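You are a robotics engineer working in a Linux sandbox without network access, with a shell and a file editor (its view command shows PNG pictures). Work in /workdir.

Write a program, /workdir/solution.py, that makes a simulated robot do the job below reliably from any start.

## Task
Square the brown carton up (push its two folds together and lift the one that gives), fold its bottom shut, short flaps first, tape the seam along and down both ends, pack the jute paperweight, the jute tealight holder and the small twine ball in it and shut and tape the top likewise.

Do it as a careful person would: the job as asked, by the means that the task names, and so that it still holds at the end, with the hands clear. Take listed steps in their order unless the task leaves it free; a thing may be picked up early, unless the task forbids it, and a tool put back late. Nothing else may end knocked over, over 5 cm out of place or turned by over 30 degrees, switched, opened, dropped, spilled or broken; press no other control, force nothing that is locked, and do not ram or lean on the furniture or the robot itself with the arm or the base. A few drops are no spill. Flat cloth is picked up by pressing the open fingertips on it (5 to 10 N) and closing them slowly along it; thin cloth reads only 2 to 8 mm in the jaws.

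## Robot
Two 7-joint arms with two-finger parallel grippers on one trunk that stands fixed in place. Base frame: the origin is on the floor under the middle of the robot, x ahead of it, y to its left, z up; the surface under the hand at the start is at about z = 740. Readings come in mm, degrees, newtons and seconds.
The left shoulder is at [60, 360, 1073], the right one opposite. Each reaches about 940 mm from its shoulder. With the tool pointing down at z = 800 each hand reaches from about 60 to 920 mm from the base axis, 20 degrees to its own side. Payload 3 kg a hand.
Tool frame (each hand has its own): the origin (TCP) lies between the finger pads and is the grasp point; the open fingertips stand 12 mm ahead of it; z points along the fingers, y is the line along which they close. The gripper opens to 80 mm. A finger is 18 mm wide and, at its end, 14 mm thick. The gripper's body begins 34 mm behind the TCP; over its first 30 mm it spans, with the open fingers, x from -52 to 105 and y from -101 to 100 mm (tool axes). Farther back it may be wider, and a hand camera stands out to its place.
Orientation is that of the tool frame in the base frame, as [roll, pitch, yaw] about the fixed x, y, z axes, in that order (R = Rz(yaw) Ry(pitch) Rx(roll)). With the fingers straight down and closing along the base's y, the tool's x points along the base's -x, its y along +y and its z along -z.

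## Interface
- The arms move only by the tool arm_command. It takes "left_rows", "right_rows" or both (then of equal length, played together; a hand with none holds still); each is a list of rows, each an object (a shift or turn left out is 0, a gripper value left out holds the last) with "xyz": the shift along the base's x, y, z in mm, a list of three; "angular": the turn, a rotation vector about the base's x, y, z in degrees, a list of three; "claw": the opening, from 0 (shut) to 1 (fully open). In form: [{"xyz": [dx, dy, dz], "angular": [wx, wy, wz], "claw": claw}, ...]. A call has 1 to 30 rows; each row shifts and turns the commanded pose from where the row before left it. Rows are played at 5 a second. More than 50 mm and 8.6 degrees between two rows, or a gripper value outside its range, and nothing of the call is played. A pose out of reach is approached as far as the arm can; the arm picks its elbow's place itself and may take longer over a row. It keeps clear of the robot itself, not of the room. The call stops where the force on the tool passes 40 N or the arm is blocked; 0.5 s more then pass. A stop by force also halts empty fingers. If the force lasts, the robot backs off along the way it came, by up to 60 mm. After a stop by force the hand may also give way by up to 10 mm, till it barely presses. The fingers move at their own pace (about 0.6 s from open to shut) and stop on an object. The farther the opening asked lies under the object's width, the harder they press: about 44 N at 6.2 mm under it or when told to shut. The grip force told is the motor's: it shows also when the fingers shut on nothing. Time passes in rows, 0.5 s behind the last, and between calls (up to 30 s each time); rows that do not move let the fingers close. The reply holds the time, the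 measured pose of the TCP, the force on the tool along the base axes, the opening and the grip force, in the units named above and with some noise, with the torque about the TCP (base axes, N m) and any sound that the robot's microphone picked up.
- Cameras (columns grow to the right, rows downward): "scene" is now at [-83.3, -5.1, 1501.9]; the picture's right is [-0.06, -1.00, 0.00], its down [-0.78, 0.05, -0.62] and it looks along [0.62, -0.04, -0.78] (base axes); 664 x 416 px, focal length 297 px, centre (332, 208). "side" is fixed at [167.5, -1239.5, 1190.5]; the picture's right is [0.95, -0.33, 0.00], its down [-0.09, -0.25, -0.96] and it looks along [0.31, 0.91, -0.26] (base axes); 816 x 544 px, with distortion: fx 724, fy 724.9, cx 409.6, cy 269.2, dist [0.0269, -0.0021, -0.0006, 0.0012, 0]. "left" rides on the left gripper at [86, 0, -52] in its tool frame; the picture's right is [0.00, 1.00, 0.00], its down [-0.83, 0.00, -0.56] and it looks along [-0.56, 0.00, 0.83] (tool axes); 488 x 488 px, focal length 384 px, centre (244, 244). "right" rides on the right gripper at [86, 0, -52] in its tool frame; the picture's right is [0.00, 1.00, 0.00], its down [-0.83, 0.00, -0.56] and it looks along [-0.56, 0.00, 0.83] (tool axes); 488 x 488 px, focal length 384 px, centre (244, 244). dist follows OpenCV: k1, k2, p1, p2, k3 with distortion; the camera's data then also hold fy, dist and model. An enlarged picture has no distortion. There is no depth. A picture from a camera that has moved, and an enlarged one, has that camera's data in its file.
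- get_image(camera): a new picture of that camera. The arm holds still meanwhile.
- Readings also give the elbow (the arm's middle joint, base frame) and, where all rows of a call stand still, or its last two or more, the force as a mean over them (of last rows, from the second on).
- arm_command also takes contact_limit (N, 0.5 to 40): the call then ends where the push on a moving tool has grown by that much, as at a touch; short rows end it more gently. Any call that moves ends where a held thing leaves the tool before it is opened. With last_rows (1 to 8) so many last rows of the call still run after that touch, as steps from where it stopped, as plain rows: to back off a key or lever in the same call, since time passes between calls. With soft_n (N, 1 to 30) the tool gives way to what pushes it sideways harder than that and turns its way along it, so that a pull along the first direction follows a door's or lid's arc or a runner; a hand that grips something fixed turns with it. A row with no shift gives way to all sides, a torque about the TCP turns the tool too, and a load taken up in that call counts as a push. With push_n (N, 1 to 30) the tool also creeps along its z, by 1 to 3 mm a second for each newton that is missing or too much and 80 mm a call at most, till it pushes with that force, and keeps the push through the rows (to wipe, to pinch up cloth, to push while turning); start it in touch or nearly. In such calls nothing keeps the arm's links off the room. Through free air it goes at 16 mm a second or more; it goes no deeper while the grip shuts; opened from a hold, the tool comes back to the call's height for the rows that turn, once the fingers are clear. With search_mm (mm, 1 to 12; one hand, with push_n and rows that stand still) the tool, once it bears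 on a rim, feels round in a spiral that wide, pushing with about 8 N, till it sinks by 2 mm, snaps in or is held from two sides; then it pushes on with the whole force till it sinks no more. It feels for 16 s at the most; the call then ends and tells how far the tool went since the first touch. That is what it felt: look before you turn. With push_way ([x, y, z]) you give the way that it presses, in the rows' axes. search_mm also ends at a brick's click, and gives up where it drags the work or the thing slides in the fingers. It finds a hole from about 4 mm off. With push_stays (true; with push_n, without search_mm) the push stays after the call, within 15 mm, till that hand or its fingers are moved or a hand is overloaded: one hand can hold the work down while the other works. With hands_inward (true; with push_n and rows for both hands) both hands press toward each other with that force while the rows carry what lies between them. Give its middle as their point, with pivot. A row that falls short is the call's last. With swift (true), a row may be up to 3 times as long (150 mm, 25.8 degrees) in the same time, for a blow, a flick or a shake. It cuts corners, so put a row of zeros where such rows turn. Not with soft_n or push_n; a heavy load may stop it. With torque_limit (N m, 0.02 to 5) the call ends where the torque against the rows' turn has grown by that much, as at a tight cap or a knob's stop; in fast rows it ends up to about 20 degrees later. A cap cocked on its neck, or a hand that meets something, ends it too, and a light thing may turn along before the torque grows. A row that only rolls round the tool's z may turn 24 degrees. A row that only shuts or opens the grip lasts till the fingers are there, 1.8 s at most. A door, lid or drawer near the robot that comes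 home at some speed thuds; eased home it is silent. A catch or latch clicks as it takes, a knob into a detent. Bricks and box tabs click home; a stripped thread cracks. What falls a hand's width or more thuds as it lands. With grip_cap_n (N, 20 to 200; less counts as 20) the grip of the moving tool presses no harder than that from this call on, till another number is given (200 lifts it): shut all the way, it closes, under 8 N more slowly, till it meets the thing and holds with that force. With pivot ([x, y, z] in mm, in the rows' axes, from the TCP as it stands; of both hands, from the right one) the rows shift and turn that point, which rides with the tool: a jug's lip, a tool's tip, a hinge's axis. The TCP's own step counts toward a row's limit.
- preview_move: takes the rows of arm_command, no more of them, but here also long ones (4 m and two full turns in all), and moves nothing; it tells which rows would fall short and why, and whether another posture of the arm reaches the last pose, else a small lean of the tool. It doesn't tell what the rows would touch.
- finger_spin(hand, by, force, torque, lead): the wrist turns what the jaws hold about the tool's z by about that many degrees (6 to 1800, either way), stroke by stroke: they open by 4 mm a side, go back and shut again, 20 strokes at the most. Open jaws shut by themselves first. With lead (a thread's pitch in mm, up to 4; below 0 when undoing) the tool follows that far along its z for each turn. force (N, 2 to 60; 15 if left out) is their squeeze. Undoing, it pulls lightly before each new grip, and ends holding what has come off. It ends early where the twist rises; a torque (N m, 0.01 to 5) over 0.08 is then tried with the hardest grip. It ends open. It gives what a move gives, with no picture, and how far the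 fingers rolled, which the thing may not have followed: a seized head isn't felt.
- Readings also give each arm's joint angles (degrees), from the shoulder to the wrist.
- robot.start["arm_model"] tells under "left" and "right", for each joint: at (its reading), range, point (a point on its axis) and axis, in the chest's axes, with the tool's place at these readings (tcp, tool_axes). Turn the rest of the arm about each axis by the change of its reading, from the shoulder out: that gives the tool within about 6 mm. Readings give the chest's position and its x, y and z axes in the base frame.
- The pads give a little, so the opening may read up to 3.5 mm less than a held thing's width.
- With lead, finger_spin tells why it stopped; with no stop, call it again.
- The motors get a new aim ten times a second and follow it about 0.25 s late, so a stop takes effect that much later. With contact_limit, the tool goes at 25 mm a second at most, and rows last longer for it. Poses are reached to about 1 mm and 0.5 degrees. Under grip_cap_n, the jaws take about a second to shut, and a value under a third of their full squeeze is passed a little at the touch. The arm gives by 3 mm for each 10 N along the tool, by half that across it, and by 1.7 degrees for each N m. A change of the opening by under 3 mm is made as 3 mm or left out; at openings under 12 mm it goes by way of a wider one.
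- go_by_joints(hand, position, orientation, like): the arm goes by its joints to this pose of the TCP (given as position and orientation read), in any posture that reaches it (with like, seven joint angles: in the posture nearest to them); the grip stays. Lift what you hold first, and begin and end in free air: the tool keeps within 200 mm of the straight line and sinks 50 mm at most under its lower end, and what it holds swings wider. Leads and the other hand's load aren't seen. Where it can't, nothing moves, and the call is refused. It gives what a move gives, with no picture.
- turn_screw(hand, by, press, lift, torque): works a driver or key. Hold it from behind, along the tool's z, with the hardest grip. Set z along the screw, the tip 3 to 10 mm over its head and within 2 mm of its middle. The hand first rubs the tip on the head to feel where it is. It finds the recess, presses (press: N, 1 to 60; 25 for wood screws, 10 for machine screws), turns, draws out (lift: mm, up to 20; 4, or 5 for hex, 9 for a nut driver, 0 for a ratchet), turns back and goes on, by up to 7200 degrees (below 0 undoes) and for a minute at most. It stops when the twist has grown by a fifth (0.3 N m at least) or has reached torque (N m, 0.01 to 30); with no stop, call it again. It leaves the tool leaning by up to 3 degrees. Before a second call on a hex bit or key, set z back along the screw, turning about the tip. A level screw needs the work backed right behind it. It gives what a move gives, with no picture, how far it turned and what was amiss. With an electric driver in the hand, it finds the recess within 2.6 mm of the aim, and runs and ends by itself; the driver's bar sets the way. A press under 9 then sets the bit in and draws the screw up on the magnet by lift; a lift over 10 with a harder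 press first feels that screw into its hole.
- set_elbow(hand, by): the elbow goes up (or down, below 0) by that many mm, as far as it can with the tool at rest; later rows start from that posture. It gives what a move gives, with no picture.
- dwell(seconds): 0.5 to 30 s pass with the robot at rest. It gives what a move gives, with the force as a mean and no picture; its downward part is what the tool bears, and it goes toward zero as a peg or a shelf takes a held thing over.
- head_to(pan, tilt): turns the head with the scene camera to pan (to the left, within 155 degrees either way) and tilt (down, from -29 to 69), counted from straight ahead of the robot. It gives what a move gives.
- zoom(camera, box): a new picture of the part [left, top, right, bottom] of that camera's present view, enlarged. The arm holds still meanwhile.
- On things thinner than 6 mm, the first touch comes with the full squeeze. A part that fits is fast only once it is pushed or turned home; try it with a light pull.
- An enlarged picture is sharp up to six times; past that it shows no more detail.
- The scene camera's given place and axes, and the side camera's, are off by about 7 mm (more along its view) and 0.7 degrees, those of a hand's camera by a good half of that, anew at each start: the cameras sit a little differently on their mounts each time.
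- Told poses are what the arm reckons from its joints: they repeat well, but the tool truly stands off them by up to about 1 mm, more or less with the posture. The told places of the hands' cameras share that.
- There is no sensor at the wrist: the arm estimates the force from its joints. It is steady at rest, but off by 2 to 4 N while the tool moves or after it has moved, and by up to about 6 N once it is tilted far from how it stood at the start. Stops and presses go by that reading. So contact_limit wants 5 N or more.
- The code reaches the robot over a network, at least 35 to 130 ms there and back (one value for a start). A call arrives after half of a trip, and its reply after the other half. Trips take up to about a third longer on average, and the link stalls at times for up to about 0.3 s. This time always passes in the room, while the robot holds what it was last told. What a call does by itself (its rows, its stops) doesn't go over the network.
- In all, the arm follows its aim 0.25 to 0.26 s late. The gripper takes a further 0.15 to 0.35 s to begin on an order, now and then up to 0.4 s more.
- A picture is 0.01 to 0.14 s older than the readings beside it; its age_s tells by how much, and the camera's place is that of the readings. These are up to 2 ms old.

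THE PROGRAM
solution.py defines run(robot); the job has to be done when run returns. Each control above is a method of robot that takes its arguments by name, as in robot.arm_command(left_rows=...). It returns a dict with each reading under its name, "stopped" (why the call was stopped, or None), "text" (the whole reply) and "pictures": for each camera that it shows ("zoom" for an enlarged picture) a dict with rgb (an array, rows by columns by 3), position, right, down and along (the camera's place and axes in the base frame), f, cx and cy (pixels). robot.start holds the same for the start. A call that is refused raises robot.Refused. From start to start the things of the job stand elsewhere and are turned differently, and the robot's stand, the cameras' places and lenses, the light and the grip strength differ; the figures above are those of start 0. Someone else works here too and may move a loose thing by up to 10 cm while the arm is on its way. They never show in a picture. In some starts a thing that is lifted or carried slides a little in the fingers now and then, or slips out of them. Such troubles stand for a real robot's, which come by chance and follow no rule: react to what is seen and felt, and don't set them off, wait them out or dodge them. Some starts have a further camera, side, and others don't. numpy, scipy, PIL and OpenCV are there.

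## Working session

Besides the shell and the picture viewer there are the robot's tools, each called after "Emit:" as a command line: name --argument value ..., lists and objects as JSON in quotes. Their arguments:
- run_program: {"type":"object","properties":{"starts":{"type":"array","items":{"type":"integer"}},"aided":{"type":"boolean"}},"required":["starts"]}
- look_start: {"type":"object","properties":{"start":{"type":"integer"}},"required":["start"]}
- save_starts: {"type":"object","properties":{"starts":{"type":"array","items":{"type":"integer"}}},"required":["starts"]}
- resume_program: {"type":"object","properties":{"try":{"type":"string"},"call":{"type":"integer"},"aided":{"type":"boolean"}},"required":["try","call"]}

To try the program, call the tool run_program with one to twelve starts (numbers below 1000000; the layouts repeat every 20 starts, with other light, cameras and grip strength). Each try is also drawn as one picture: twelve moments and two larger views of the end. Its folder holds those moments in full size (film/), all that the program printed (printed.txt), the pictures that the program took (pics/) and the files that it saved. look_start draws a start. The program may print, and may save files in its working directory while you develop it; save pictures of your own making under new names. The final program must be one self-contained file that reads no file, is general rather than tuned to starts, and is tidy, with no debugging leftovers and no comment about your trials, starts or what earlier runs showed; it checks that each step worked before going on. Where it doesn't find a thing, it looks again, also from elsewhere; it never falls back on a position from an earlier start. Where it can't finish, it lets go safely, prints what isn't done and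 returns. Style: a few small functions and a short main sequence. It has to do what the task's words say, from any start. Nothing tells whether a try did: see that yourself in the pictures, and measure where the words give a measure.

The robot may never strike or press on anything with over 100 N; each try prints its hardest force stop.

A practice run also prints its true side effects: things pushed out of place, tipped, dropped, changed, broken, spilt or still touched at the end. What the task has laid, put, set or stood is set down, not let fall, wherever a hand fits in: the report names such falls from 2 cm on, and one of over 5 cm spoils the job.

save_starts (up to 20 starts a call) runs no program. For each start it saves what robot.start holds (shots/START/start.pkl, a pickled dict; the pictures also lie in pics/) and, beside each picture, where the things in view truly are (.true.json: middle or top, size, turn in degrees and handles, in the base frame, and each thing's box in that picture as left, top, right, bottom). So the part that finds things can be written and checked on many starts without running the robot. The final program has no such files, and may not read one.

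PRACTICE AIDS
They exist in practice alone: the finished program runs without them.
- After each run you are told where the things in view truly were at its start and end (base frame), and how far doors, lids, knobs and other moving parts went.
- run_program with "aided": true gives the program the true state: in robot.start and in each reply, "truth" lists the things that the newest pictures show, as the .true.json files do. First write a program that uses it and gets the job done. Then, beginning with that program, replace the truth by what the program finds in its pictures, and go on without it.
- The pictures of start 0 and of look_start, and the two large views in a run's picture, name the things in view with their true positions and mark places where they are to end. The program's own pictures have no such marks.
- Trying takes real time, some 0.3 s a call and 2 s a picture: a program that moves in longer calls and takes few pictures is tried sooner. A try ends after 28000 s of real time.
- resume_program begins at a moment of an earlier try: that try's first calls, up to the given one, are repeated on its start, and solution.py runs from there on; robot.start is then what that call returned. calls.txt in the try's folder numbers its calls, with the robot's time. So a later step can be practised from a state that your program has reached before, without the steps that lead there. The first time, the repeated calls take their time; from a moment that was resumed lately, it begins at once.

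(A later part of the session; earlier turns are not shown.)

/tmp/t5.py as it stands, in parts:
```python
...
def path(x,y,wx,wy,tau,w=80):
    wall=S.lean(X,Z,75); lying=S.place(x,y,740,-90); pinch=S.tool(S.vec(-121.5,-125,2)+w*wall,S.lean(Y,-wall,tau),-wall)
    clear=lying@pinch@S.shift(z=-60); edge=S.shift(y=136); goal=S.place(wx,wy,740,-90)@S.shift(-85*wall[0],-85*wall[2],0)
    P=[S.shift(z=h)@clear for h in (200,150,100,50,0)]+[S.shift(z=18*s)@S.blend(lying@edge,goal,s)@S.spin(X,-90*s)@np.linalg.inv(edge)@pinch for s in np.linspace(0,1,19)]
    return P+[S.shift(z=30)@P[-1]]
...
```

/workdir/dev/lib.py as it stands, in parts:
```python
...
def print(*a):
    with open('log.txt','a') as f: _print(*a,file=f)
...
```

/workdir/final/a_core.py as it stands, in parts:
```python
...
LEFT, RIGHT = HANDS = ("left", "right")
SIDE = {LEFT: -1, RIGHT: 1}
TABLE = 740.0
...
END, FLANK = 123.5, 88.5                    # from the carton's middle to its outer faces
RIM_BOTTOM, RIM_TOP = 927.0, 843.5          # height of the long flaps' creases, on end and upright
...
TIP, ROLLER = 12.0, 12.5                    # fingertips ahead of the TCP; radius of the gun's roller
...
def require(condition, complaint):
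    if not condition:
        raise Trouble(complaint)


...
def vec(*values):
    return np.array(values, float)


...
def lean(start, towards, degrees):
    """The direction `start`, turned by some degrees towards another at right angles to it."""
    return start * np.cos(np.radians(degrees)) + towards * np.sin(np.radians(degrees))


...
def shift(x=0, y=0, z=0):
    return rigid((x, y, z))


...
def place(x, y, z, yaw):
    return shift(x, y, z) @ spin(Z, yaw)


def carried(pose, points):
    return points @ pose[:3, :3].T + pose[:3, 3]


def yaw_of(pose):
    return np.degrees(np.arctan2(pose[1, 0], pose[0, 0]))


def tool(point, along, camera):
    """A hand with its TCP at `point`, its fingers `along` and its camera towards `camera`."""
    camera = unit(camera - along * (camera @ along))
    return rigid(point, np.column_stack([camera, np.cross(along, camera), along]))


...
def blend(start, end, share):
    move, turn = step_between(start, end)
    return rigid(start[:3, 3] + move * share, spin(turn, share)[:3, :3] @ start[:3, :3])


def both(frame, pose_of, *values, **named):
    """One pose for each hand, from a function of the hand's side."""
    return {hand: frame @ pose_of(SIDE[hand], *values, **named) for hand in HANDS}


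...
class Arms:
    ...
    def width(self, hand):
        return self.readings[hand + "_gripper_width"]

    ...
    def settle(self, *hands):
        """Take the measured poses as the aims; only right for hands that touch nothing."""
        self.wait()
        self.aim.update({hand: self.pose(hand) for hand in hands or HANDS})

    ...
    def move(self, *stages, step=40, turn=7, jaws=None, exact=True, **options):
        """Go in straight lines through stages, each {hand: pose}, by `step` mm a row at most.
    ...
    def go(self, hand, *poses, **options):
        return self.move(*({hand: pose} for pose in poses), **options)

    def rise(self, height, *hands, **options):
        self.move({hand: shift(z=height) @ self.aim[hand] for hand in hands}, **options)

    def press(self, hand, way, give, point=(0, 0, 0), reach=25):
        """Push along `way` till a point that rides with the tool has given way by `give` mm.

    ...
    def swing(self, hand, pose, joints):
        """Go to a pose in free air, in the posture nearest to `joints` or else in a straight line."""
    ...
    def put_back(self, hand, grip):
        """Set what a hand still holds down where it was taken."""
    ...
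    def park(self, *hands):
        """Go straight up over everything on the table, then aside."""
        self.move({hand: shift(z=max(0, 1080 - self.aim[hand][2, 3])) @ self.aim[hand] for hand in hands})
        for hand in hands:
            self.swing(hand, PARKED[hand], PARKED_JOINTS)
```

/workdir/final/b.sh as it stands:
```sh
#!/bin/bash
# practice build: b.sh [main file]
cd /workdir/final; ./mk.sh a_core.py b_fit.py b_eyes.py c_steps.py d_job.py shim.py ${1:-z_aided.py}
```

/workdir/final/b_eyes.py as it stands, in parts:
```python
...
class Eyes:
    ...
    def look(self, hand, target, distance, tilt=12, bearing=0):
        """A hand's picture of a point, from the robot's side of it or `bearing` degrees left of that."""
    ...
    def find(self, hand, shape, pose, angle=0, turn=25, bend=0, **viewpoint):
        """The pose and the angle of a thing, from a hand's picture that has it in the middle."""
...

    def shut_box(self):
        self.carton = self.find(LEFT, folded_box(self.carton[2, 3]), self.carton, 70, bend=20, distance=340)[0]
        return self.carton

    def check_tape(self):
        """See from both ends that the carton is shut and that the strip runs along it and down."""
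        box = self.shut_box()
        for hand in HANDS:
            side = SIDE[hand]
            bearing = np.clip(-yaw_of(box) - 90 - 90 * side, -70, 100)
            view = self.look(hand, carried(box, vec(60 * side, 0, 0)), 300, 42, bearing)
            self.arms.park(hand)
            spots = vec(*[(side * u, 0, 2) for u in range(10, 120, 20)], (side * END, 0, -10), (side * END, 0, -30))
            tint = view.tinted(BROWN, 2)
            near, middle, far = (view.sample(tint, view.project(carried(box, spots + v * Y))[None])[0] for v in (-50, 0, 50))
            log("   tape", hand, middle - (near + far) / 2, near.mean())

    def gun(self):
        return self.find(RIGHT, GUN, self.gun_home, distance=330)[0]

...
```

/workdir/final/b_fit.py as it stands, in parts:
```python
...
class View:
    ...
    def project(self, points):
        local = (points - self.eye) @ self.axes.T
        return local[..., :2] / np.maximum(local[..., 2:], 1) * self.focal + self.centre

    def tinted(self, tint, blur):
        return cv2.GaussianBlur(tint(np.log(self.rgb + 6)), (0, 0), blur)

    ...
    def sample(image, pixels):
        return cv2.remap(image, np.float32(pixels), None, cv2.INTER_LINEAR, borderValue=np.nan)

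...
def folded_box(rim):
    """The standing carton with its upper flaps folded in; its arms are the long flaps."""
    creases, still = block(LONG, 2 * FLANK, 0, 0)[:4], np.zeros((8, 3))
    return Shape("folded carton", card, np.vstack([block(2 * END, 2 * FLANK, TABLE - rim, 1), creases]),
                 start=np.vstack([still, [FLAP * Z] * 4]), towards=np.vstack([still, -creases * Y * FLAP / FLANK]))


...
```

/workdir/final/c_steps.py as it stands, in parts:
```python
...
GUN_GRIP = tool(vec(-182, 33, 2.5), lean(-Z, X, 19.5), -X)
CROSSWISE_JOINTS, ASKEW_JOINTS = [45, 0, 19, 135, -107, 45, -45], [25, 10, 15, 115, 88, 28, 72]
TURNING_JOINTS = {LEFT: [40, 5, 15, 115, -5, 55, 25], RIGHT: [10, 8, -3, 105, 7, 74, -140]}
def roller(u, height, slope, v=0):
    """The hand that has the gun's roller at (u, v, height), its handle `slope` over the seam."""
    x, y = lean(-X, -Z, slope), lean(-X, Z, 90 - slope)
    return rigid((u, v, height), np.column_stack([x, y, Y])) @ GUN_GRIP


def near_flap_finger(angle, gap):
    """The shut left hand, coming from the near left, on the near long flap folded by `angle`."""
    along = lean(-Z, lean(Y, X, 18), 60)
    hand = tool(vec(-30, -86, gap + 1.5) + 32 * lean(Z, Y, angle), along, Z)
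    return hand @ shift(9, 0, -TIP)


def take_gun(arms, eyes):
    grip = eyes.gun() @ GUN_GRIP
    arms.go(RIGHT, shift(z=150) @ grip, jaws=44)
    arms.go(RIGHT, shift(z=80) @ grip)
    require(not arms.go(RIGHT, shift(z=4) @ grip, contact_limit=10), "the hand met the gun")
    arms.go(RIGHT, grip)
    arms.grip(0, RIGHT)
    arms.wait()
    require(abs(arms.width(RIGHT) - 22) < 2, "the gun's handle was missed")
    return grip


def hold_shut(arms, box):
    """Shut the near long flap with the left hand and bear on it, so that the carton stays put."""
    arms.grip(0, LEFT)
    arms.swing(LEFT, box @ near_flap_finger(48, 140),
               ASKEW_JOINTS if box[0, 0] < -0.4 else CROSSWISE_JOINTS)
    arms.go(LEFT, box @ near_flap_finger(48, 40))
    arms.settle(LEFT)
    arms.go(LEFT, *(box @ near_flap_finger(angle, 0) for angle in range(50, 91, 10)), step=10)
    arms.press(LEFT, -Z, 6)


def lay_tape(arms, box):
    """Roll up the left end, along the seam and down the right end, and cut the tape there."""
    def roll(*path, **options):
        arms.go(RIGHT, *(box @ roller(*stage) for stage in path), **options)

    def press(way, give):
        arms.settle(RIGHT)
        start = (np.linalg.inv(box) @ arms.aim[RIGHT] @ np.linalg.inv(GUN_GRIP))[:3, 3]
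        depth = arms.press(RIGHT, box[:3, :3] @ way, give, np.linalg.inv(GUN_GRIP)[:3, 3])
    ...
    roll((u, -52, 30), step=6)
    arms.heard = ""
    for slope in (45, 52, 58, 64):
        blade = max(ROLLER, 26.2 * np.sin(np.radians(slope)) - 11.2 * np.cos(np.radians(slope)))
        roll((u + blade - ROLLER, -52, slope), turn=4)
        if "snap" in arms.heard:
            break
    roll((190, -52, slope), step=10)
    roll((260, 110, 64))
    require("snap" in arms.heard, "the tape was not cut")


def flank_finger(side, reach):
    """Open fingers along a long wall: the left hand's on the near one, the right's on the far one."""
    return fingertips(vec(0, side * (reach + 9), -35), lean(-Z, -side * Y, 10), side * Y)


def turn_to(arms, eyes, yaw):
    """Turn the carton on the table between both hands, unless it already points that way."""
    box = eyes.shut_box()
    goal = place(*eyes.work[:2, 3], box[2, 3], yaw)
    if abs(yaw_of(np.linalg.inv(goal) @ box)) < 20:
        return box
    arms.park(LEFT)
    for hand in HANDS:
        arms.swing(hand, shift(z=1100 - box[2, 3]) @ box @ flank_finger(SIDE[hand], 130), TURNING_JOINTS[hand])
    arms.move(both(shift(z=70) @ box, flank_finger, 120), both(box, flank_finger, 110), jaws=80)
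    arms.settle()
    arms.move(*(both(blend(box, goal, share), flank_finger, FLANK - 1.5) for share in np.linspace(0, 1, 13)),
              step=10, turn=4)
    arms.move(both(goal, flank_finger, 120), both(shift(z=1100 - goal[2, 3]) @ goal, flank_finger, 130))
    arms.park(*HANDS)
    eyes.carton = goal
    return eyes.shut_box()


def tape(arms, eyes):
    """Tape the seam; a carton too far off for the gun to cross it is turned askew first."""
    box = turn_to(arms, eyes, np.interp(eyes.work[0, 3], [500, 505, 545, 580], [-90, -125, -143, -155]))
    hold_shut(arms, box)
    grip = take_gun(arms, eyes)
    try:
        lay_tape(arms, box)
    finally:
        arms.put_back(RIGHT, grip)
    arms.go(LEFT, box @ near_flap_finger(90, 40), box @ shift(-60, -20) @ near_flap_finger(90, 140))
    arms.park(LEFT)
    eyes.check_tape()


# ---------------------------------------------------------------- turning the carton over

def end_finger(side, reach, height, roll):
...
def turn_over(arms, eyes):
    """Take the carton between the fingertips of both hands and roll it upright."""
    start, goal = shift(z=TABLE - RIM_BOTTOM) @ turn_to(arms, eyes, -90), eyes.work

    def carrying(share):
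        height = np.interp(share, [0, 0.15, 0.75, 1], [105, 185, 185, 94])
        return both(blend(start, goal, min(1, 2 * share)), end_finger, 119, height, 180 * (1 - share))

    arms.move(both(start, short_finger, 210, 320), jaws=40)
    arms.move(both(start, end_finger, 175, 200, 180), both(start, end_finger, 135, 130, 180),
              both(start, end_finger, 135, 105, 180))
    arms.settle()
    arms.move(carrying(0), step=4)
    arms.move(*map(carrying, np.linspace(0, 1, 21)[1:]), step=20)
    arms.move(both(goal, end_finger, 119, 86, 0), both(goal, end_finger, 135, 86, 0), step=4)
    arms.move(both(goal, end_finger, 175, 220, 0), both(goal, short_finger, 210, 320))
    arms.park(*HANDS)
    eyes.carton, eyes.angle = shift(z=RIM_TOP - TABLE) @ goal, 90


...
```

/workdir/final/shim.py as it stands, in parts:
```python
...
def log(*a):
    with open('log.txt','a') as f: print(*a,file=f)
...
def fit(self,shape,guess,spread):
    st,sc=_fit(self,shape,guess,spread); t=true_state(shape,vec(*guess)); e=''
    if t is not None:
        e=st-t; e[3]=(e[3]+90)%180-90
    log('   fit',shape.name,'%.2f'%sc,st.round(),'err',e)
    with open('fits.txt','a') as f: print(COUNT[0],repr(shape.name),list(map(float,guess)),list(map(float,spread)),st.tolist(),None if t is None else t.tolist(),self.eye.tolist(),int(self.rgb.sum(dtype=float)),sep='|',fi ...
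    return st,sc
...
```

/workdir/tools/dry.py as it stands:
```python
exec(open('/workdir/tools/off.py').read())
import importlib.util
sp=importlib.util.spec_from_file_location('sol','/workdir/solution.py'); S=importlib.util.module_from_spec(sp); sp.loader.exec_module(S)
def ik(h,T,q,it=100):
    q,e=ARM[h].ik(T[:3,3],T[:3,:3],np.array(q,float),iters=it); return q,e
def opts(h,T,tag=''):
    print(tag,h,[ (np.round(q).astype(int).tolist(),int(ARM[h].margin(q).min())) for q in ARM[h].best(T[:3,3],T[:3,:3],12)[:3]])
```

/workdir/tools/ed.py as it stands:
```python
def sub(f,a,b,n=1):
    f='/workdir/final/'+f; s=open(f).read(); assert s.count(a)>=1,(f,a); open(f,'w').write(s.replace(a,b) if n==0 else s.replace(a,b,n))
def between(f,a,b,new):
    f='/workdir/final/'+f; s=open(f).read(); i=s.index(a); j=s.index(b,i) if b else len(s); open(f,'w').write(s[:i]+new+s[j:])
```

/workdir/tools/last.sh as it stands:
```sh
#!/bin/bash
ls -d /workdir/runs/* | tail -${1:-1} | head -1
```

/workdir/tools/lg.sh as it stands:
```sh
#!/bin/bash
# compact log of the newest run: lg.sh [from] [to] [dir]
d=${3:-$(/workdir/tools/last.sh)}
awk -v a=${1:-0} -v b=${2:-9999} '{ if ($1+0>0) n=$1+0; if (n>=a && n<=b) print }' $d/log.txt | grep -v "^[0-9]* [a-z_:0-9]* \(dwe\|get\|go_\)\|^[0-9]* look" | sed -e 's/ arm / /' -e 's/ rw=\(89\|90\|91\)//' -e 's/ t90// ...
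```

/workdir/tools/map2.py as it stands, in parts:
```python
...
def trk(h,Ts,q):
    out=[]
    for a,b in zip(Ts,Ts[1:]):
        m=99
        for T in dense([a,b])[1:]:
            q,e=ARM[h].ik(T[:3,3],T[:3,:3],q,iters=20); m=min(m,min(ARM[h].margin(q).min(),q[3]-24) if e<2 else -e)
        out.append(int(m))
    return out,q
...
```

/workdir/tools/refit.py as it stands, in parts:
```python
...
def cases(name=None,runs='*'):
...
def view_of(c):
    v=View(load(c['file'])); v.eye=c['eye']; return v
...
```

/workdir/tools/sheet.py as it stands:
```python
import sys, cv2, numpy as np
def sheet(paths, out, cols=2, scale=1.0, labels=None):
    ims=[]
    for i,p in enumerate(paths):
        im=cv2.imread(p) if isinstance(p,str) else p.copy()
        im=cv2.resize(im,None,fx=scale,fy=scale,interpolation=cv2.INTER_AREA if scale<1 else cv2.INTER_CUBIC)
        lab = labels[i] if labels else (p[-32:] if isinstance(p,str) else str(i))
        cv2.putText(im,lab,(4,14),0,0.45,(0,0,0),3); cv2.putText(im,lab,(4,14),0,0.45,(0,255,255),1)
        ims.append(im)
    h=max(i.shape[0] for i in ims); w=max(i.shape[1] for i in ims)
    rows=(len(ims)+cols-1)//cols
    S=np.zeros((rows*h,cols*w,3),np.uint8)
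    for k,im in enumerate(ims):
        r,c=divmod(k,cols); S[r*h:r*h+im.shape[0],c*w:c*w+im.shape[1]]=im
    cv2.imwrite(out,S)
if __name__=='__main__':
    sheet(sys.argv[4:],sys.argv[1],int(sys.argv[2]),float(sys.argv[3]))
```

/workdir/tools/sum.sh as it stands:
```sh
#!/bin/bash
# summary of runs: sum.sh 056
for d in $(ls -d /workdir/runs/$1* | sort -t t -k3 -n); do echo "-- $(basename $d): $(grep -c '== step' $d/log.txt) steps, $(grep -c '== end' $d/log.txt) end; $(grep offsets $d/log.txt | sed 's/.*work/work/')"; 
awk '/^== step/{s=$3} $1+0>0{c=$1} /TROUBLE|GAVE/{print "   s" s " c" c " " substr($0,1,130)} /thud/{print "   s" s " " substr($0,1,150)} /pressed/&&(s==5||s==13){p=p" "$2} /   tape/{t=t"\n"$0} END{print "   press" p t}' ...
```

```bash
cd /workdir && tools/sum.sh 056
```

```text
-- 056_start4: 6 steps, 0 end; work [ 456.3 -203.8] flat [ 476.3 -272.1]
   s5 c224 TROUBLE the right hand met nothing to press on
   s5 c254 TROUBLE the folded carton was not found
   s5 c284 TROUBLE the folded carton was not found
   s5 c294 GAVE UP 5
   press 9.2
-- 056_start5: 7 steps, 0 end; work [ 583.3 -164.5] flat [ 566.3 -291.6]
   s6 c260 TROUBLE the left hand fell short
   s6 c298 TROUBLE the folded carton could not be made out
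   s6 c336 TROUBLE the folded carton could not be made out
   s6 c346 GAVE UP 6
   press 5.8 14.1 5.0 16.3
   tape left [ 2.9  3.   3.1  3.1  3.1  3.2  0.7 -0. ] 1.8041065
   tape right [-0.1  0.   0.1  0.1  0.1  0.4  2.3  2. ] 1.88818
```

```bash
cd /workdir && tools/lg.sh 185 226 runs/056_start4 | cut -c1-150; echo; tools/lg.sh 150 262 runs/056_start5 | grep -v "press:\|lay_tape" | cut -c1-150; ls runs/056_start5/pics/*.png | tail -28 | head -14 | tr '\n' ' '
```

```text
   fit folded carton 0.52 [ 448. -206.  928.  -89.   89.] err [-1.5 -0.6  0.8 -0.2 19. ]
186 hold_shut:747 L[441 -200 1201] F[1 1 1] w0.0 | bbf=51 Fbf=50 rw=88 C[363 -203 872] y-89 t89
188 hold_shut:750 L[380 -175 1002] F[-3 -1 0] w0.0 
190 hold_shut:752 L[388 -175 945] F[-4 1 4] w0.0 | bbf=51 Fbf=81 rw=88 C[364 -203 872] y-89 t89
191 hold_shut:753 L[389 -175 942] F[-3 0 7] w0.0 | bbf=51 Fbf=86 rw=88 C[364 -203 872] y-89 t89
192 hold_shut:753 L[389 -175 939] F[-2 0 7] w0.0 | bbf=51 rw=88 C[364 -203 872] y-89 t89
193 hold_shut:753 L[389 -175 939] F[-2 0 12] w0.0 
   pressed 9.2
   fit tape gun 0.80 [ 742. -630.  766.   -0.    0.] err [ 1.3 -1.4 -5.  -0.1  0. ]
197 take_gun:735 R[560 -598 925] F[1 -1 1] w44.0 
198 take_gun:736 R[560 -598 854] F[0 -1 2] w44.0 
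199 take_gun:737 R[560 -598 778] F[0 0 1] w44.0 
200 take_gun:738 R[560 -597 774] F[0 1 2] w44.0 
201 take_gun:739 R[561 -597 774] F[0 -1 3] w21.8 
203 lay_tape:767 R[561 -598 924] F[0 1 -3] w21.8 
204 roll:759 R[450 -42 1061] F[-1 -1 -5] w21.8 
206 roll:759 R[448 -48 1060] F[1 0 -6] w21.8 
208 press:764 R[448 -53 1059] F[0 -1 -4] w21.8 
209 press:764 R[447 -58 1060] F[0 0 -6] w21.8 | bbf=51 rw=88 C[364 -204 872] y-89 t89
210 press:764 R[447 -61 1059] F[0 1 -5] w21.8 | bbf=51 rw=88 C[364 -207 872] y-89 t89
211 press:764 R[447 -63 1060] F[0 2 -5] w21.8 | bbf=51 ltf=-4 rw=88 C[364 -209 872] y-89 t89
212 press:764 R[447 -65 1059] F[0 2 -6] w21.8 | bbf=51 ltf=-5 rw=88 C[364 -210 872] y-89 t89
213 press:764 R[447 -66 1059] F[-1 2 -7] w21.8 | bbf=51 ltf=-6 rw=88 C[364 -212 872] y-89 t89
214 press:764 R[447 -68 1059] F[0 2 -6] w21.8 | bbf=51 ltf=-7 rw=88 C[363 -213 872] y-89 t88
215 press:764 R[448 -70 1059] F[0 2 -4] w21.8 | bbf=51 ltf=-7 rw=88 C[363 -214 872] y-89 t88
216 press:764 R[447 -71 1059] F[-1 3 -6] w21.8 | bbf=51 ltf=-8 rw=88 C[363 -215 872] y-89 t88
217 press:764 R[448 -72 1060] F[0 3 -6] w21.8 | bbf=51 ltf=-9 rw=88 C[363 -216 872] y-89 t88 HEARD rip
219 tape:824 R[448 -72 1059] F[1 4 -6] w21.8 | bbf=51 ltf=-9 rw=88 C[363 -216 871] y-89 t88
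220 tape:824 R[559 -597 818] F[-1 0 -2] w21.8 | bbf=51 ltf=-15 rw=88 C[300 -257 869] y-123 t87 HEARD snap
221 tape:824 R[559 -597 774] F[0 0 -2] w21.8 | bbf=51 ltf=-15 rw=88 C[300 -257 869] y-123 t88
222 tape:824 R[559 -597 773] F[0 0 2] w44.0 | bbf=51 ltf=-15 rw=88 C[300 -257 869] y-123 t87
223 tape:824 R[560 -597 1081] F[-1 0 1] w44.0 
TROUBLE the right hand met nothing to press on
226 let_go:920 R[350 -600 1080] F[1 -1 0] w59.9 

150 fold_half:686 R[631 -267 982] F[-2 0 6] w3.7 | bbf=32 Fbf=35 lbf=86 rbf=86 C[495 -164 872] y-90 t88
151 fold_long_flaps:695 L[557 -62 945] F[-1 1 4] w4.0 R[605 -268 945] F[-2 -2 8] w3.3 | bbf=73 Fbf=72 C[494 -164 872] y-89 t88
153 fold_long_flaps:697 L[540 -62 973] F[-1 1 -2] w3.3 R[622 -269 973] F[-4 -3 2] w3.3 | bbf=44 Fbf=46 lbf=88 rbf=88 C[494 -164 873] y-89 t89
154 fold_long_flaps:698 L[540 -62 973] F[-2 1 -2] w16.5 R[623 -269 973] F[-3 -3 1] w16.5 | bbf=41 Fbf=42 lbf=88 rbf=88 C[493 -164 872] y-89 t88
155 fold_long_flaps:699 L[578 56 1092] F[-1 0 -1] w16.5 R[586 -387 1091] F[-3 -3 2] w16.5 | bbf=41 Fbf=41 lbf=88 rbf=88 C[493 -161 872] y-90 t88
156 fold_long_flaps:700 R[586 -387 1092] F[-3 -2 2] w16.5 
158 fold_long_flaps:701 L[582 -127 1011] F[0 0 0] w76.1 
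159 fold_long_flaps:702 L[582 -127 946] F[1 -2 11] w74.8 | bbf=84 Fbf=83 C[494 -161 872] y-90 t88
161 fold_long_flaps:704 L[582 -126 1072] F[1 0 -1] w76.1 | bbf=50 Fbf=49 lbf=88 rbf=88 C[494 -160 872] y-90 t88
== step 5 at call 161
   fit folded carton 0.46 [ 579. -161.  925.  -90.   90.] err [-2.4  0.3 -1.7  0.2 19.7]
165 turn_to:803 L[575 -151 1157] F[1 -2 0] w80.1 
169 turn_to:806 L[456 -163 905] F[2 1 0] w80.1 R[700 -162 905] F[-1 3 0] w79.6 
171 turn_to:808 L[542 -74 905] F[-2 3 0] w80.1 R[624 -254 905] F[2 -2 -1] w79.6 | bbf=49 Fbf=49 lbf=87 rbf=87 C[506 -104 876] y-155
172 turn_to:810 L[524 -36 1078] F[0 0 -1] w80.1 R[643 -292 1078] F[-2 1 0] w79.6 
173 turn_to:811 L[524 -36 1080] F[-1 0 0] w80.1 R[642 -292 1080] F[0 2 0] w79.6 
   fit folded carton 0.53 [ 543. -183.  927. -155.   85.] err [ 0.4 -0.3 -0.3 -0.  14.7]
   fit folded carton 0.54 [ 543. -183.  927. -155.   87.] err [ 0.3 -0.5 -0.3 -0.1  1.9]
182 hold_shut:747 L[550 -90 1194] F[0 -1 0] w0.0 
184 hold_shut:750 L[543 -109 1004] F[0 1 -2] w0.0 
186 hold_shut:752 L[547 -116 945] F[-1 1 6] w0.0 | bbf=49 Fbf=86 C[506 -104 876] y-155
187 hold_shut:753 L[548 -116 942] F[0 0 8] w0.0 | bbf=49 C[506 -104 876] y-155
188 hold_shut:753 L[548 -117 942] F[1 -1 12] w0.0 
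   pressed 5.8
   fit tape gun 0.79 [ 901. -677.  772.   -1.    0.] err [-2.4 -0.2  1.5  0.2  0. ]
192 take_gun:735 R[720 -641 921] F[-2 1 0] w43.6 
193 take_gun:736 R[720 -641 851] F[-1 1 0] w43.6 
194 take_gun:737 R[720 -641 775] F[-2 1 1] w43.6 
195 take_gun:738 R[720 -641 772] F[-1 2 0] w43.6 
196 take_gun:739 R[720 -641 772] F[-3 2 0] w22.0 
199 roll:759 R[706 -109 1131] F[-1 -1 -3] w22.0 
200 roll:759 R[693 -115 1058] F[-1 -1 -2] w22.0 
202 roll:759 R[686 -120 1060] F[0 -2 -2] w22.0 
   pressed 14.1
208 roll:759 R[674 -125 1108] F[1 -1 -3] w22.0 | bbf=49 C[504 -104 876] y-155
209 roll:759 R[662 -145 1186] F[-2 -2 -4] w22.0 | bbf=49 C[506 -104 876] y-155
211 roll:759 R[656 -134 1131] F[-1 -1 1] w22.0 | bbf=88 btf=3 C[507 -106 876] y-155
   pressed 5.0
214 roll:759 R[444 -232 1127] F[-1 -2 2] w22.0 | C[503 -104 876] y-155 t89 HEARD rip, rip, rip, rip, rip
215 roll:759 R[437 -236 1127] F[1 -1 2] w22.0 | C[503 -104 876] y-155 t89
216 roll:759 R[284 -306 1042] F[-1 -1 -2] w22.7 | C[506 -104 876] y-155 HEARD rip
   pressed 16.3
223 roll:759 R[299 -300 994] F[-4 -5 -3] w23.1 | C[506 -104 876] y-155 HEARD rip
224 roll:759 R[331 -284 1027] F[-4 -4 -2] w23.1 | C[506 -104 876] y-155 HEARD snap
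225 roll:759 R[276 -310 1027] F[0 -3 -2] w23.1 | C[506 -104 876] y-155
226 roll:759 R[262 -316 1215] F[0 -3 -3] w22.2 
228 tape:824 R[263 -316 1215] F[0 -3 -3] w22.2 
229 tape:824 R[720 -641 819] F[-2 0 -4] w22.0 
230 tape:824 R[720 -642 774] F[-2 1 -4] w22.0 
231 tape:824 R[721 -642 775] F[-3 0 1] w44.0 
232 tape:824 R[720 -641 1082] F[-2 0 -1] w44.0 
234 tape:825 L[593 -73 1082] F[0 -1 -1] w0.0 
235 tape:826 L[593 -73 1081] F[1 0 0] w0.0 
   fit folded carton 0.74 [ 543. -183.  927. -155.   85.] err [-0.1  0.3 -0.2  0.1 14.8]
243 check_tape:483 L[616 -51 1111] F[1 1 1] w79.6 
   tape left [ 2.9  3.   3.1  3.1  3.1  3.2  0.7 -0. ] 1.8041065
248 check_tape:483 R[391 -254 1110] F[-1 0 0] w80.1 
   tape right [-0.1  0.   0.1  0.1  0.1  0.4  2.3  2. ] 1.88818
== step 6 at call 249
   fit folded carton 0.74 [ 543. -183.  927. -155.   85.] err [ 0.   0.4  0.   0.1 15. ]
253 turn_to:803 L[518 -125 1198] F[0 0 0] w79.6 
257 turn_to:806 L[491 -73 905] F[0 0 -1] w79.6 R[594 -293 907] F[0 2 -1] w80.1 
259 turn_to:808 L[484 -165 905] F[-4 1 -2] w79.6 R[683 -164 906] F[5 1 -1] w80.1 | C[497 -155 872] y-90 t88
260 turn_to:810 L[446 -164 1026] F[1 0 -2] w79.6 R[722 -164 1043] F[0 0 -1] w80.1 
TROUBLE the left hand fell short
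262 let_go:920 R[722 -164 1044] F[0 1 0] w80.1 
runs/056_start5/pics/117_left.png runs/056_start5/pics/120_left.png runs/056_start5/pics/149_right.png runs/056_start5/pics/161_left.png runs/056_start5/pics/198_left.png runs/056_start5/pics/214_left.png runs/056_start5/pics/217_left.png runs/056_start5/pics/228_right.png runs/056_start5/pics/279_left.png runs/056_start5/pics/283_left.png runs/056_start5/pics/288_right.png runs/056_start5/pics/293_left.png runs/056_start5/pics/316_left.png runs/056_start5/pics/320_scene.png 
```

```bash
cd /workdir && python3 tools/sheet.py view/a.png 3 0.85 runs/056_start5/pics/{279_left,283_left,288_right}.png; sed -n '253,261p' runs/056_start5/joints.txt; sed -n '165,173p' runs/056_start5/joints.txt; tools/lg.sh 262 346 runs/056_start5 | grep fit
```

```text
254 [-12.2, -34.2, -24.8, 147.3, -15.1, 65.2, -26.6] [-14.1, -33.6, -23.1, 147.2, -14.1, 64.9, -27.6]
255 [3.8, 3.2, 40.5, 117.0, 1.8, 51.0, -21.9] [-14.1, -33.6, -23.1, 147.2, -14.1, 64.9, -27.6]
256 [3.8, 3.2, 40.4, 117.1, 1.9, 50.9, -21.9] [20.0, 1.5, -17.8, 115.1, 10.4, 67.7, -117.0]
257 [12.4, 23.7, 32.4, 120.4, -16.7, 31.3, -9.6] [19.1, 14.1, -14.1, 126.3, 18.2, 45.0, -123.6]
258 [12.4, 23.7, 32.4, 120.5, -16.6, 31.2, -9.6] [19.2, 14.2, -14.1, 126.3, 18.2, 45.0, -123.5]
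259 [41.1, 30.8, 12.4, 102.7, -21.3, 42.7, 66.6] [19.7, 33.6, -3.5, 93.6, 5.4, 62.2, -166.1]
260 [41.4, 17.6, 15.5, 104.0, -16.2, 54.4, 64.9] [18.7, 34.2, -4.4, 71.7, 5.1, 83.7, -165.8]
261 [41.4, 17.6, 15.5, 104.0, -16.2, 54.3, 64.9] [18.7, 34.3, -4.4, 71.6, 5.2, 83.8, -165.8]
262 [41.4, 17.6, 15.5, 104.0, -16.2, 54.3, 64.9] [18.7, 34.3, -4.4, 71.6, 5.2, 83.8, -165.8]
166 [-12.6, -34.0, -24.5, 147.3, -14.9, 64.9, -26.6] [-13.3, -33.8, -23.8, 147.3, -14.4, 65.0, -27.3]
167 [59.8, 13.3, -4.2, 101.7, -8.4, 59.7, 59.9] [-13.3, -33.8, -23.8, 147.3, -14.4, 65.0, -27.3]
168 [59.8, 13.3, -4.2, 101.7, -8.5, 59.7, 59.9] [12.2, 34.1, 5.7, 67.0, -0.3, 88.8, -163.1]
169 [57.9, 27.5, -4.1, 107.7, -9.8, 39.6, 62.2] [12.8, 36.8, 4.8, 88.3, -0.2, 64.4, -163.4]
170 [57.9, 27.5, -4.1, 107.7, -9.8, 39.6, 62.2] [12.8, 36.8, 4.8, 88.3, -0.2, 64.5, -163.4]
171 [27.5, 26.0, 14.5, 112.5, -3.5, 33.3, -22.4] [10.9, 18.5, -2.3, 119.6, 14.4, 45.3, -116.5]
172 [22.6, 5.9, 17.4, 112.9, 3.0, 52.4, -27.0] [7.4, 8.3, -3.6, 106.4, 10.4, 69.0, -115.1]
173 [22.6, 5.8, 17.5, 112.7, 3.0, 52.6, -26.9] [7.3, 8.2, -3.6, 106.3, 10.5, 69.2, -115.1]
174 [-13.6, -34.0, -23.8, 147.5, -14.3, 64.7, -27.7] [7.3, 8.3, -3.6, 106.2, 10.5, 69.3, -115.2]
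   fit folded carton 0.15 [ 624. -146.  922. -139.   89.] err [ 39.5   9.2  -5.  -48.5  19.3]
   fit folded carton 0.43 [ 609. -155.  927. -160.   54.] err [ 24.9   0.    0.  -70.  -15.6]
   fit folded carton 0.29 [ 710. -127.  923. -185.   66.] err [126.   28.   -4.3  85.   12.1]
   fit folded carton 0.43 [ 609. -156.  927. -159.   55.] err [ 25.   -0.4   0.  -68.9   0.2]
   fit folded carton 0.31 [ 712. -126.  928. -184.   74.] err [127.7  29.    1.5  86.1  19. ]
   fit folded carton 0.44 [ 608. -155.  927. -160.   57.] err [ 23.8   0.6   0.  -69.7   2.8]
   fit folded carton 0.14 [ 643. -133.  927. -137.   77.] err [ 58.9  21.9   0.3 -46.9  20. ]
   fit folded carton 0.43 [ 610. -156.  927. -160.   57.] err [ 26.   -0.6   0.  -70.   -0.1]
   fit folded carton 0.15 [ 614. -142.  922. -144.   90.] err [ 30.4  13.4  -5.  -53.7  19.7]
   fit folded carton 0.43 [ 534. -133.  927. -173.   88.] err [-50.   22.4   0.  -82.9  17.6]
   fit folded carton 0.12 [ 585. -141.  932. -154.   93.] err [  0.7  14.4   5.  -64.2   5.3]
   fit folded carton 0.42 [ 535. -134.  927. -173.   95.] err [-48.8  21.    0.  -83.    7.4]
   fit folded carton 0.13 [ 599. -146.  932. -148.  109.] err [ 15.    9.3   5.  -58.   14.4]
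   fit folded carton 0.40 [ 516. -131.  927. -173.   75.] err [-68.   24.2   0.  -83.4 -19.7]
   fit folded carton 0.15 [ 577. -128.  924. -160.   95.] err [ -7.   27.   -2.7 -70.2  20. ]
   fit folded carton 0.39 [ 510. -130.  927. -173.   71.] err [-74.3  25.6   0.  -83.5  -4.1]
```

View /workdir/view/a.png

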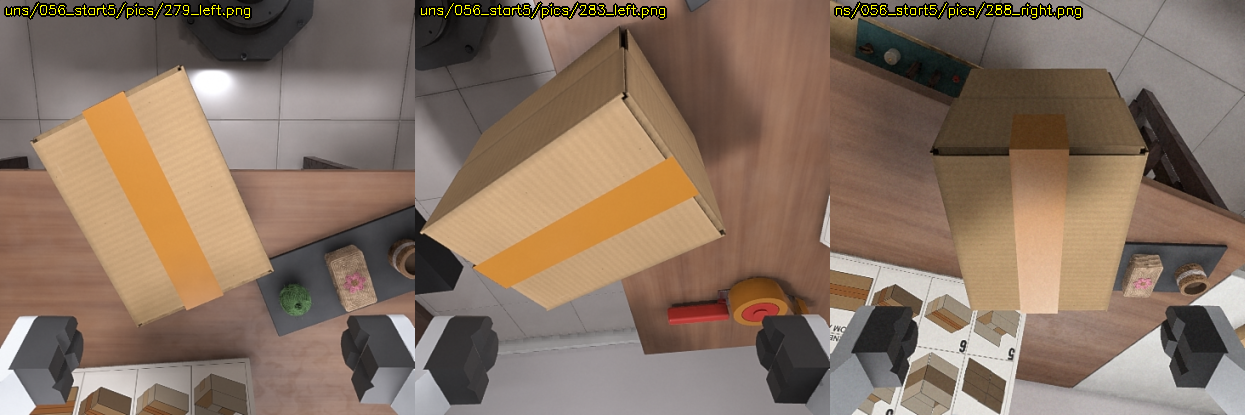

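```bash
cd /workdir
cat > tools/map6.py <<'E'
exec(open('/workdir/tools/map2.py').read().split("def job")[0])
def pad(angle,gap,cam):
    along=S.lean(-Z,S.lean(Y,X,18),48)
    return S.tool(S.vec(-30,-86,gap+1.5)+38*S.lean(Z,Y,angle),along,cam*S.lean(X,-Y,18))@S.shift(0,40*cam,-12)
def job(a):
    x,y,yaw,rim,s=a; B=S.place(x,y,rim,yaw); G=S.place(860+140,-650,770.5,0)@S.GUN_GRIP
    P=[(230, 120, 60), (60, 85, 80, 10), (-160, 80, 84, 10), (-150, -52, 84),(-143,75,84,10),(-110,19,84),(118,12,80),(144,20,s),(130,-52,s),(140,-52,58),(190,-52,58),(260,110,64)]
    q,e=ik('right',S.shift(z=150)@G,[0,30,0,90,0,60,0])
    Ts=[S.shift(z=150)@G]+[B@S.roller(*p) for p in P]+[S.shift(z=200)@G]
    return a,trk('right',Ts,q)
if __name__=='__main__':
    pts=[(x,y,yaw,927,30) for x,y in((545,-160),(570,-160),(600,-160),(625,-160)) for yaw in (-143,-155,-165)]
    with Pool(2) as p:
        for a,r in p.imap(job,pts): print(a,' '.join('%4d'%k for k in r[0]),flush=True)
    for x,y,yaw in((385,-160,-90),(500,-230,-90),(530,-150,-127),(600,-160,-155)):
        for rim in (927,843.5):
            B=S.place(x,y,rim,yaw)
            for cam in(-1,1): opts('left',B@pad(90,0,cam),f'{x} {rim} {cam}')
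    print((pad(90,0,-1)@S.vec(0,40,12,1)),(pad(90,0,-1)@S.vec(0,-40,12,1)))
E
python3 tools/map6.py
```

```text
(545, -160, -143, 927, 30)   38   40   25   32   34   44   49   23   23   24   27   27   41
(545, -160, -155, 927, 30)   23   26   41   46   48   56   38    7    7   10   13   13   27
(545, -160, -165, 927, 30)   12   16   51   54   54   58   30  -72  -68  -15    2    2   17
(570, -160, -143, 927, 30)   41   44  -12 -371 -289 -490 -1981 -2070 -941 -1721 -1760 -1661 -1932
(570, -160, -155, 927, 30)   26   30   29   35   38   48   43   10   11   13   16   17   30
(570, -160, -165, 927, 30)   15   19   44   48   50   56   34  -24  -18    2    5    6   19
(600, -160, -143, 927, 30)   45   49  -41  -28  -26 -187 -1801 -1651 -1256 -1438 -1440 -1484 -1481
(600, -160, -155, 927, 30)   30   34   -6   15   21   35   48   15   15   18   21   21   34
(600, -160, -165, 927, 30)   18   23   30   35   38   48   40    2    3    7   10   10   22
(625, -160, -143, 927, 30)   49   53  -85  -67  -57  -29   34   36   35   37   40   41   51
(625, -160, -155, 927, 30)   33   37  -43  -29  -18 -598 -1972 -1496 -1276 -1353 -1376 -1439 -1406
(625, -160, -165, 927, 30)   22   27    5   20   25   38   44    6    7   11   14   14   25
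385 927 -1 left [([94, 11, -27, 137, -92, 30, 44], 36), ([13, 18, 56, 138, -100, 47, 42], 36), ([-28, -63, 111, 138, 74, 8, -76], 35)]
385 927 1 left [([70, 10, -2, 137, -94, 34, -136], 36), ([31, 13, 38, 137, -98, 42, -137], 36), ([1, 27, 70, 138, -104, 56, -140], 35)]
385 843.5 -1 left [([95, 26, -27, 132, -102, 27, 61], 41), ([30, 29, 39, 134, -111, 51, 52], 39), ([-36, -70, 123, 131, 92, 4, -87], 29)]
385 843.5 1 left [([65, 23, 3, 133, -105, 37, -123], 41), ([20, 33, 49, 135, -113, 57, -130], 39), ([-37, -68, 124, 130, 92, 2, 93], 26)]
500 927 -1 left [([33, 28, 29, 116, -99, 39, 31], 57), ([10, 39, 56, 117, -108, 53, 27], 56), ([96, 32, -42, 117, -76, 13, 29], 46)]
500 927 1 left [([68, 25, -10, 116, -89, 26, -148], 57), ([14, 36, 51, 117, -106, 50, -152], 56), ([-75, -36, 128, 118, -66, 7, -156], 36)]
500 843.5 -1 left [([41, 37, 20, 113, -107, 39, 41], 56), ([98, 46, -45, 111, -84, 7, 46], 39), ([110, 56, -58, 116, -55, -5, 28], 28)]
500 843.5 1 left [([69, 36, -10, 111, -99, 25, -135], 58), ([26, 42, 37, 113, -112, 48, -142], 51), ([-78, -49, 130, 112, -78, 3, -136], 34)]
530 927 -1 left [([-28, 52, 67, 124, -133, 19, -7], 31), ([120, 57, -75, 130, 131, 44, -185], 23), ([145, -66, -106, 127, -130, 29, -21], 18)]
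530 927 1 left [([-66, -44, 112, 128, 130, 36, -14], 34), ([76, 22, -28, 123, 136, 15, -42], 28), ([-21, 42, 59, 121, -140, 12, -171], 24)]
530 843.5 -1 left [([115, 66, -66, 127, 144, 48, -189], 20), ([-25, 65, 62, 121, -146, 24, -4], 17), ([148, -76, -113, 123, -143, 31, -18], 15)]
530 843.5 1 left [([-74, -53, 122, 125, 142, 39, -21], 21), ([82, 36, -35, 121, 145, 26, -44], 19), ([-19, 57, 57, 119, -151, 20, -172], 13)]
600 927 -1 left [([-23, 56, 60, 115, -15, 8, -146], 40), ([-27, 65, 64, 113, -43, 12, -126], 34), ([149, -74, -111, 110, -60, 19, -115], 14)]
600 927 1 left [([22, 31, 15, 109, 76, 28, -26], 61), ([-6, 40, 47, 112, 50, 14, -13], 47), ([-96, -50, 118, 109, 109, 65, -24], 45)]
600 843.5 -1 left [([-17, 64, 54, 112, -11, 2, -155], 35), ([-21, 70, 56, 109, -41, 6, -132], 28), ([153, -81, -117, 106, -67, 15, -116], 11)]
600 843.5 1 left [([21, 41, 16, 104, 83, 26, -37], 57), ([-100, -58, 125, 106, 117, 65, -30], 38), ([-12, 58, 53, 111, 23, 3, -2], 36)]
[-30.  -48.    1.5   1. ] [-46.5 -98.9 -58.    1. ]
```

```bash
cd /workdir && python3 - <<'E'
import sys; sys.path.insert(0,'tools')
from ed import *
sub('c_steps.py','[45, 0, 19, 135, -107, 45, -45], [25, 10, 15, 115, 88, 28, 72]','[55, 5, 10, 130, -95, 35, -145], [30, 20, 10, 115, 90, 28, -20]')
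between('c_steps.py','def near_flap_finger','def take_gun','''def near_flap_finger(angle, gap):
    """The open left hand astride the near crease, its upper pad on the flap, which is folded by `angle`."""
    pad = vec(-30, -86, gap + 1.5) + 38 * lean(Z, Y, angle)
    return tool(pad, lean(-Z, lean(Y, X, 18), 48), lean(X, -Y, 18)) @ shift(0, 40, -TIP)


''')
between('c_steps.py','def hold_shut','def lay_tape','''def hold_shut(arms, box):
    """Shut the near long flap with the left hand and bear on it, so that the carton stays put."""
    arms.grip(80, LEFT)
    arms.swing(LEFT, box @ near_flap_finger(48, 170), ASKEW_JOINTS if box[0, 0] < -0.4 else CROSSWISE_JOINTS)
    arms.go(LEFT, box @ near_flap_finger(48, 40))
    arms.settle(LEFT)
    arms.go(LEFT, *(box @ near_flap_finger(angle, 0) for angle in range(50, 91, 10)), step=10)
    arms.press(LEFT, -Z, 4.5)


''')
sub('c_steps.py','''    roll((260, 110, 64))
    require("snap" in arms.heard, "the tape was not cut")
''','''    require("snap" in arms.heard, "the tape was not cut")


def put_gun_back(arms, box, grip):
    if arms.width(RIGHT) > 15:
        arms.settle(RIGHT)
        arms.rise(max(0, box[2, 3] + 280 - arms.aim[RIGHT][2, 3]), RIGHT, exact=False)
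        arms.go(RIGHT, box @ roller(260, 110, 64), exact=False)
    arms.put_back(RIGHT, grip)
''')
between('c_steps.py','def turn_to','# ---------------------------------------------------------------- turning the carton over','''def turn_to(arms, eyes, yaw):
    """Turn the carton on the table between both hands, unless it already points that way."""
    box = eyes.shut_box()
    goal = shift(25 * (yaw < -90)) @ place(*eyes.work[:2, 3], box[2, 3], yaw)
    if abs(yaw_of(np.linalg.inv(goal) @ box)) < 20:
        return box
    arms.park(LEFT)
    for hand in HANDS:
        arms.swing(hand, shift(z=1080 - box[2, 3]) @ box @ flank_finger(SIDE[hand], 130), TURNING_JOINTS[hand])
    arms.move(both(shift(z=70) @ box, flank_finger, 120), both(box, flank_finger, 110), jaws=80)
    arms.settle()
    arms.move(*(both(blend(box, goal, share), flank_finger, FLANK - 1.5) for share in np.linspace(0, 1, 13)),
              step=10, turn=4)
    arms.move(both(goal, flank_finger, 120), both(shift(z=70) @ goal, flank_finger, 130))
    arms.park(LEFT)
    arms.park(RIGHT)
    eyes.carton = goal
    return eyes.shut_box()


def tape(arms, eyes):
    """Tape the seam; a carton too far off for the gun to cross it is turned askew meanwhile."""
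    box = turn_to(arms, eyes, np.interp(eyes.work[0, 3], [500, 505, 545, 585], [-90, -130, -147, -157]))
    hold_shut(arms, box)
    grip = take_gun(arms, eyes)
    try:
        lay_tape(arms, box)
    finally:
        put_gun_back(arms, box, grip)
    arms.go(LEFT, box @ near_flap_finger(90, 20), box @ shift(-20, -40) @ near_flap_finger(90, 170))
    arms.park(LEFT)
    eyes.check_tape(turn_to(arms, eyes, -90))


''')
sub('c_steps.py','shift(z=TABLE - RIM_BOTTOM) @ turn_to(arms, eyes, -90), eyes.work','shift(z=TABLE - RIM_BOTTOM) @ eyes.shut_box(), eyes.work')
sub('a_core.py','''@ self.aim[hand] for hand in hands})
        for hand in hands:
            self.swing''','''@ self.aim[hand] for hand in hands},
                  exact=False)
        for hand in hands:
            self.swing''')
between('b_eyes.py','    def shut_box','    def gun(self)','''    def shut_box(self):
        self.carton = self.find(LEFT, folded_box(self.carton[2, 3]), place(*self.carton[:3, 3], -120), 70,
                                turn=70, bend=20, distance=340)[0]
        return self.carton

    def check_tape(self, box):
        """See from each end that the strip runs along the seam and down that end."""
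        for hand in HANDS:
            side = SIDE[hand]
            view = self.look(hand, carried(box, vec(60 * side, 0, 0)), 300, 42, -80 * side)
            self.arms.park(hand)
            spots = vec(*[(side * u, 0, 2) for u in range(10, 120, 20)], (side * END, 0, -12), (side * END, 0, -30), (side * END, 0, -48))
            logs = view.tinted(lambda logs: logs, 2)
            near, left, right, far = (view.sample(logs, view.project(carried(box, spots + v * Y))[None])[0] for v in (-42, -8, 8, 42))
            log("   tape", hand, (100 * np.linalg.norm(left + right - near - far, axis=1) / 2).astype(int))

''')
E
final/b.sh; python3 - <<'E'
exec(open('/workdir/tools/refit.py').read().split("if __name__")[0])
for c in cases('folded carton','05[2-6]*'):
    v=view_of(c); g=c['guess'].copy(); g[3]=-120
    if abs(g[:2]-c['truth'][:2]).max()>100 or v.focal<300: continue
    st,sc=v.fit(folded_box(g[2]),g,(110,110,5,70,20)); e=st-c['truth']; e[3]=(e[3]+90)%180-90
    print(c['run'][-10:],c['call'],'%.2f'%sc,e[:4],st[4].round())
E
```

```text
054_start3 162 0.53 [ 2.   2.1  1.  -0.5] 86.0
054_start3 228 0.66 [ 2.   1.9  0.8 -0.1] 82.0
054_start3 370 0.62 [ 2.  -0.  -3.3  0.1] 53.0
054_start3 429 0.76 [ 1.9  0.2 -0.9  0.3] 83.0
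054_start3 460 0.76 [ 2.   0.2 -1.1  0.3] 83.0
056_start4 185 0.52 [-1.6 -0.7  0.8 -0.2] 87.0
056_start5 164 0.46 [-2.4  0.3 -1.6  0.3] 90.0
056_start5 178 0.53 [ 0.3 -0.3 -0.2 -0.1] 84.0
056_start5 181 0.54 [ 0.3 -0.5 -0.3 -0.1] 85.0
056_start5 239 0.74 [-0.1  0.3 -0.2  0.1] 85.0
056_start5 252 0.74 [0.  0.4 0.  0.1] 85.0
056_start5 273 0.68 [ 2.5  0.1 -5.  -0.2] 81.0
056_start5 280 0.61 [-0.7  1.3 -5.  -0. ] 74.0
056_start5 287 0.62 [-0.7  1.4 -5.   0.1] 75.0
056_start5 294 0.67 [-0.7  0.4 -3.7 -0. ] 77.0
056_start5 311 0.67 [ 2.4  0.1 -5.  -0.1] 81.0
056_start5 318 0.68 [ 2.7 -0.  -5.  -0.1] 81.0
056_start5 325 0.68 [ 2.4  0.  -5.  -0.1] 81.0
056_start5 332 0.66 [ 2.8 -0.3 -5.  -0.1] 95.0
```

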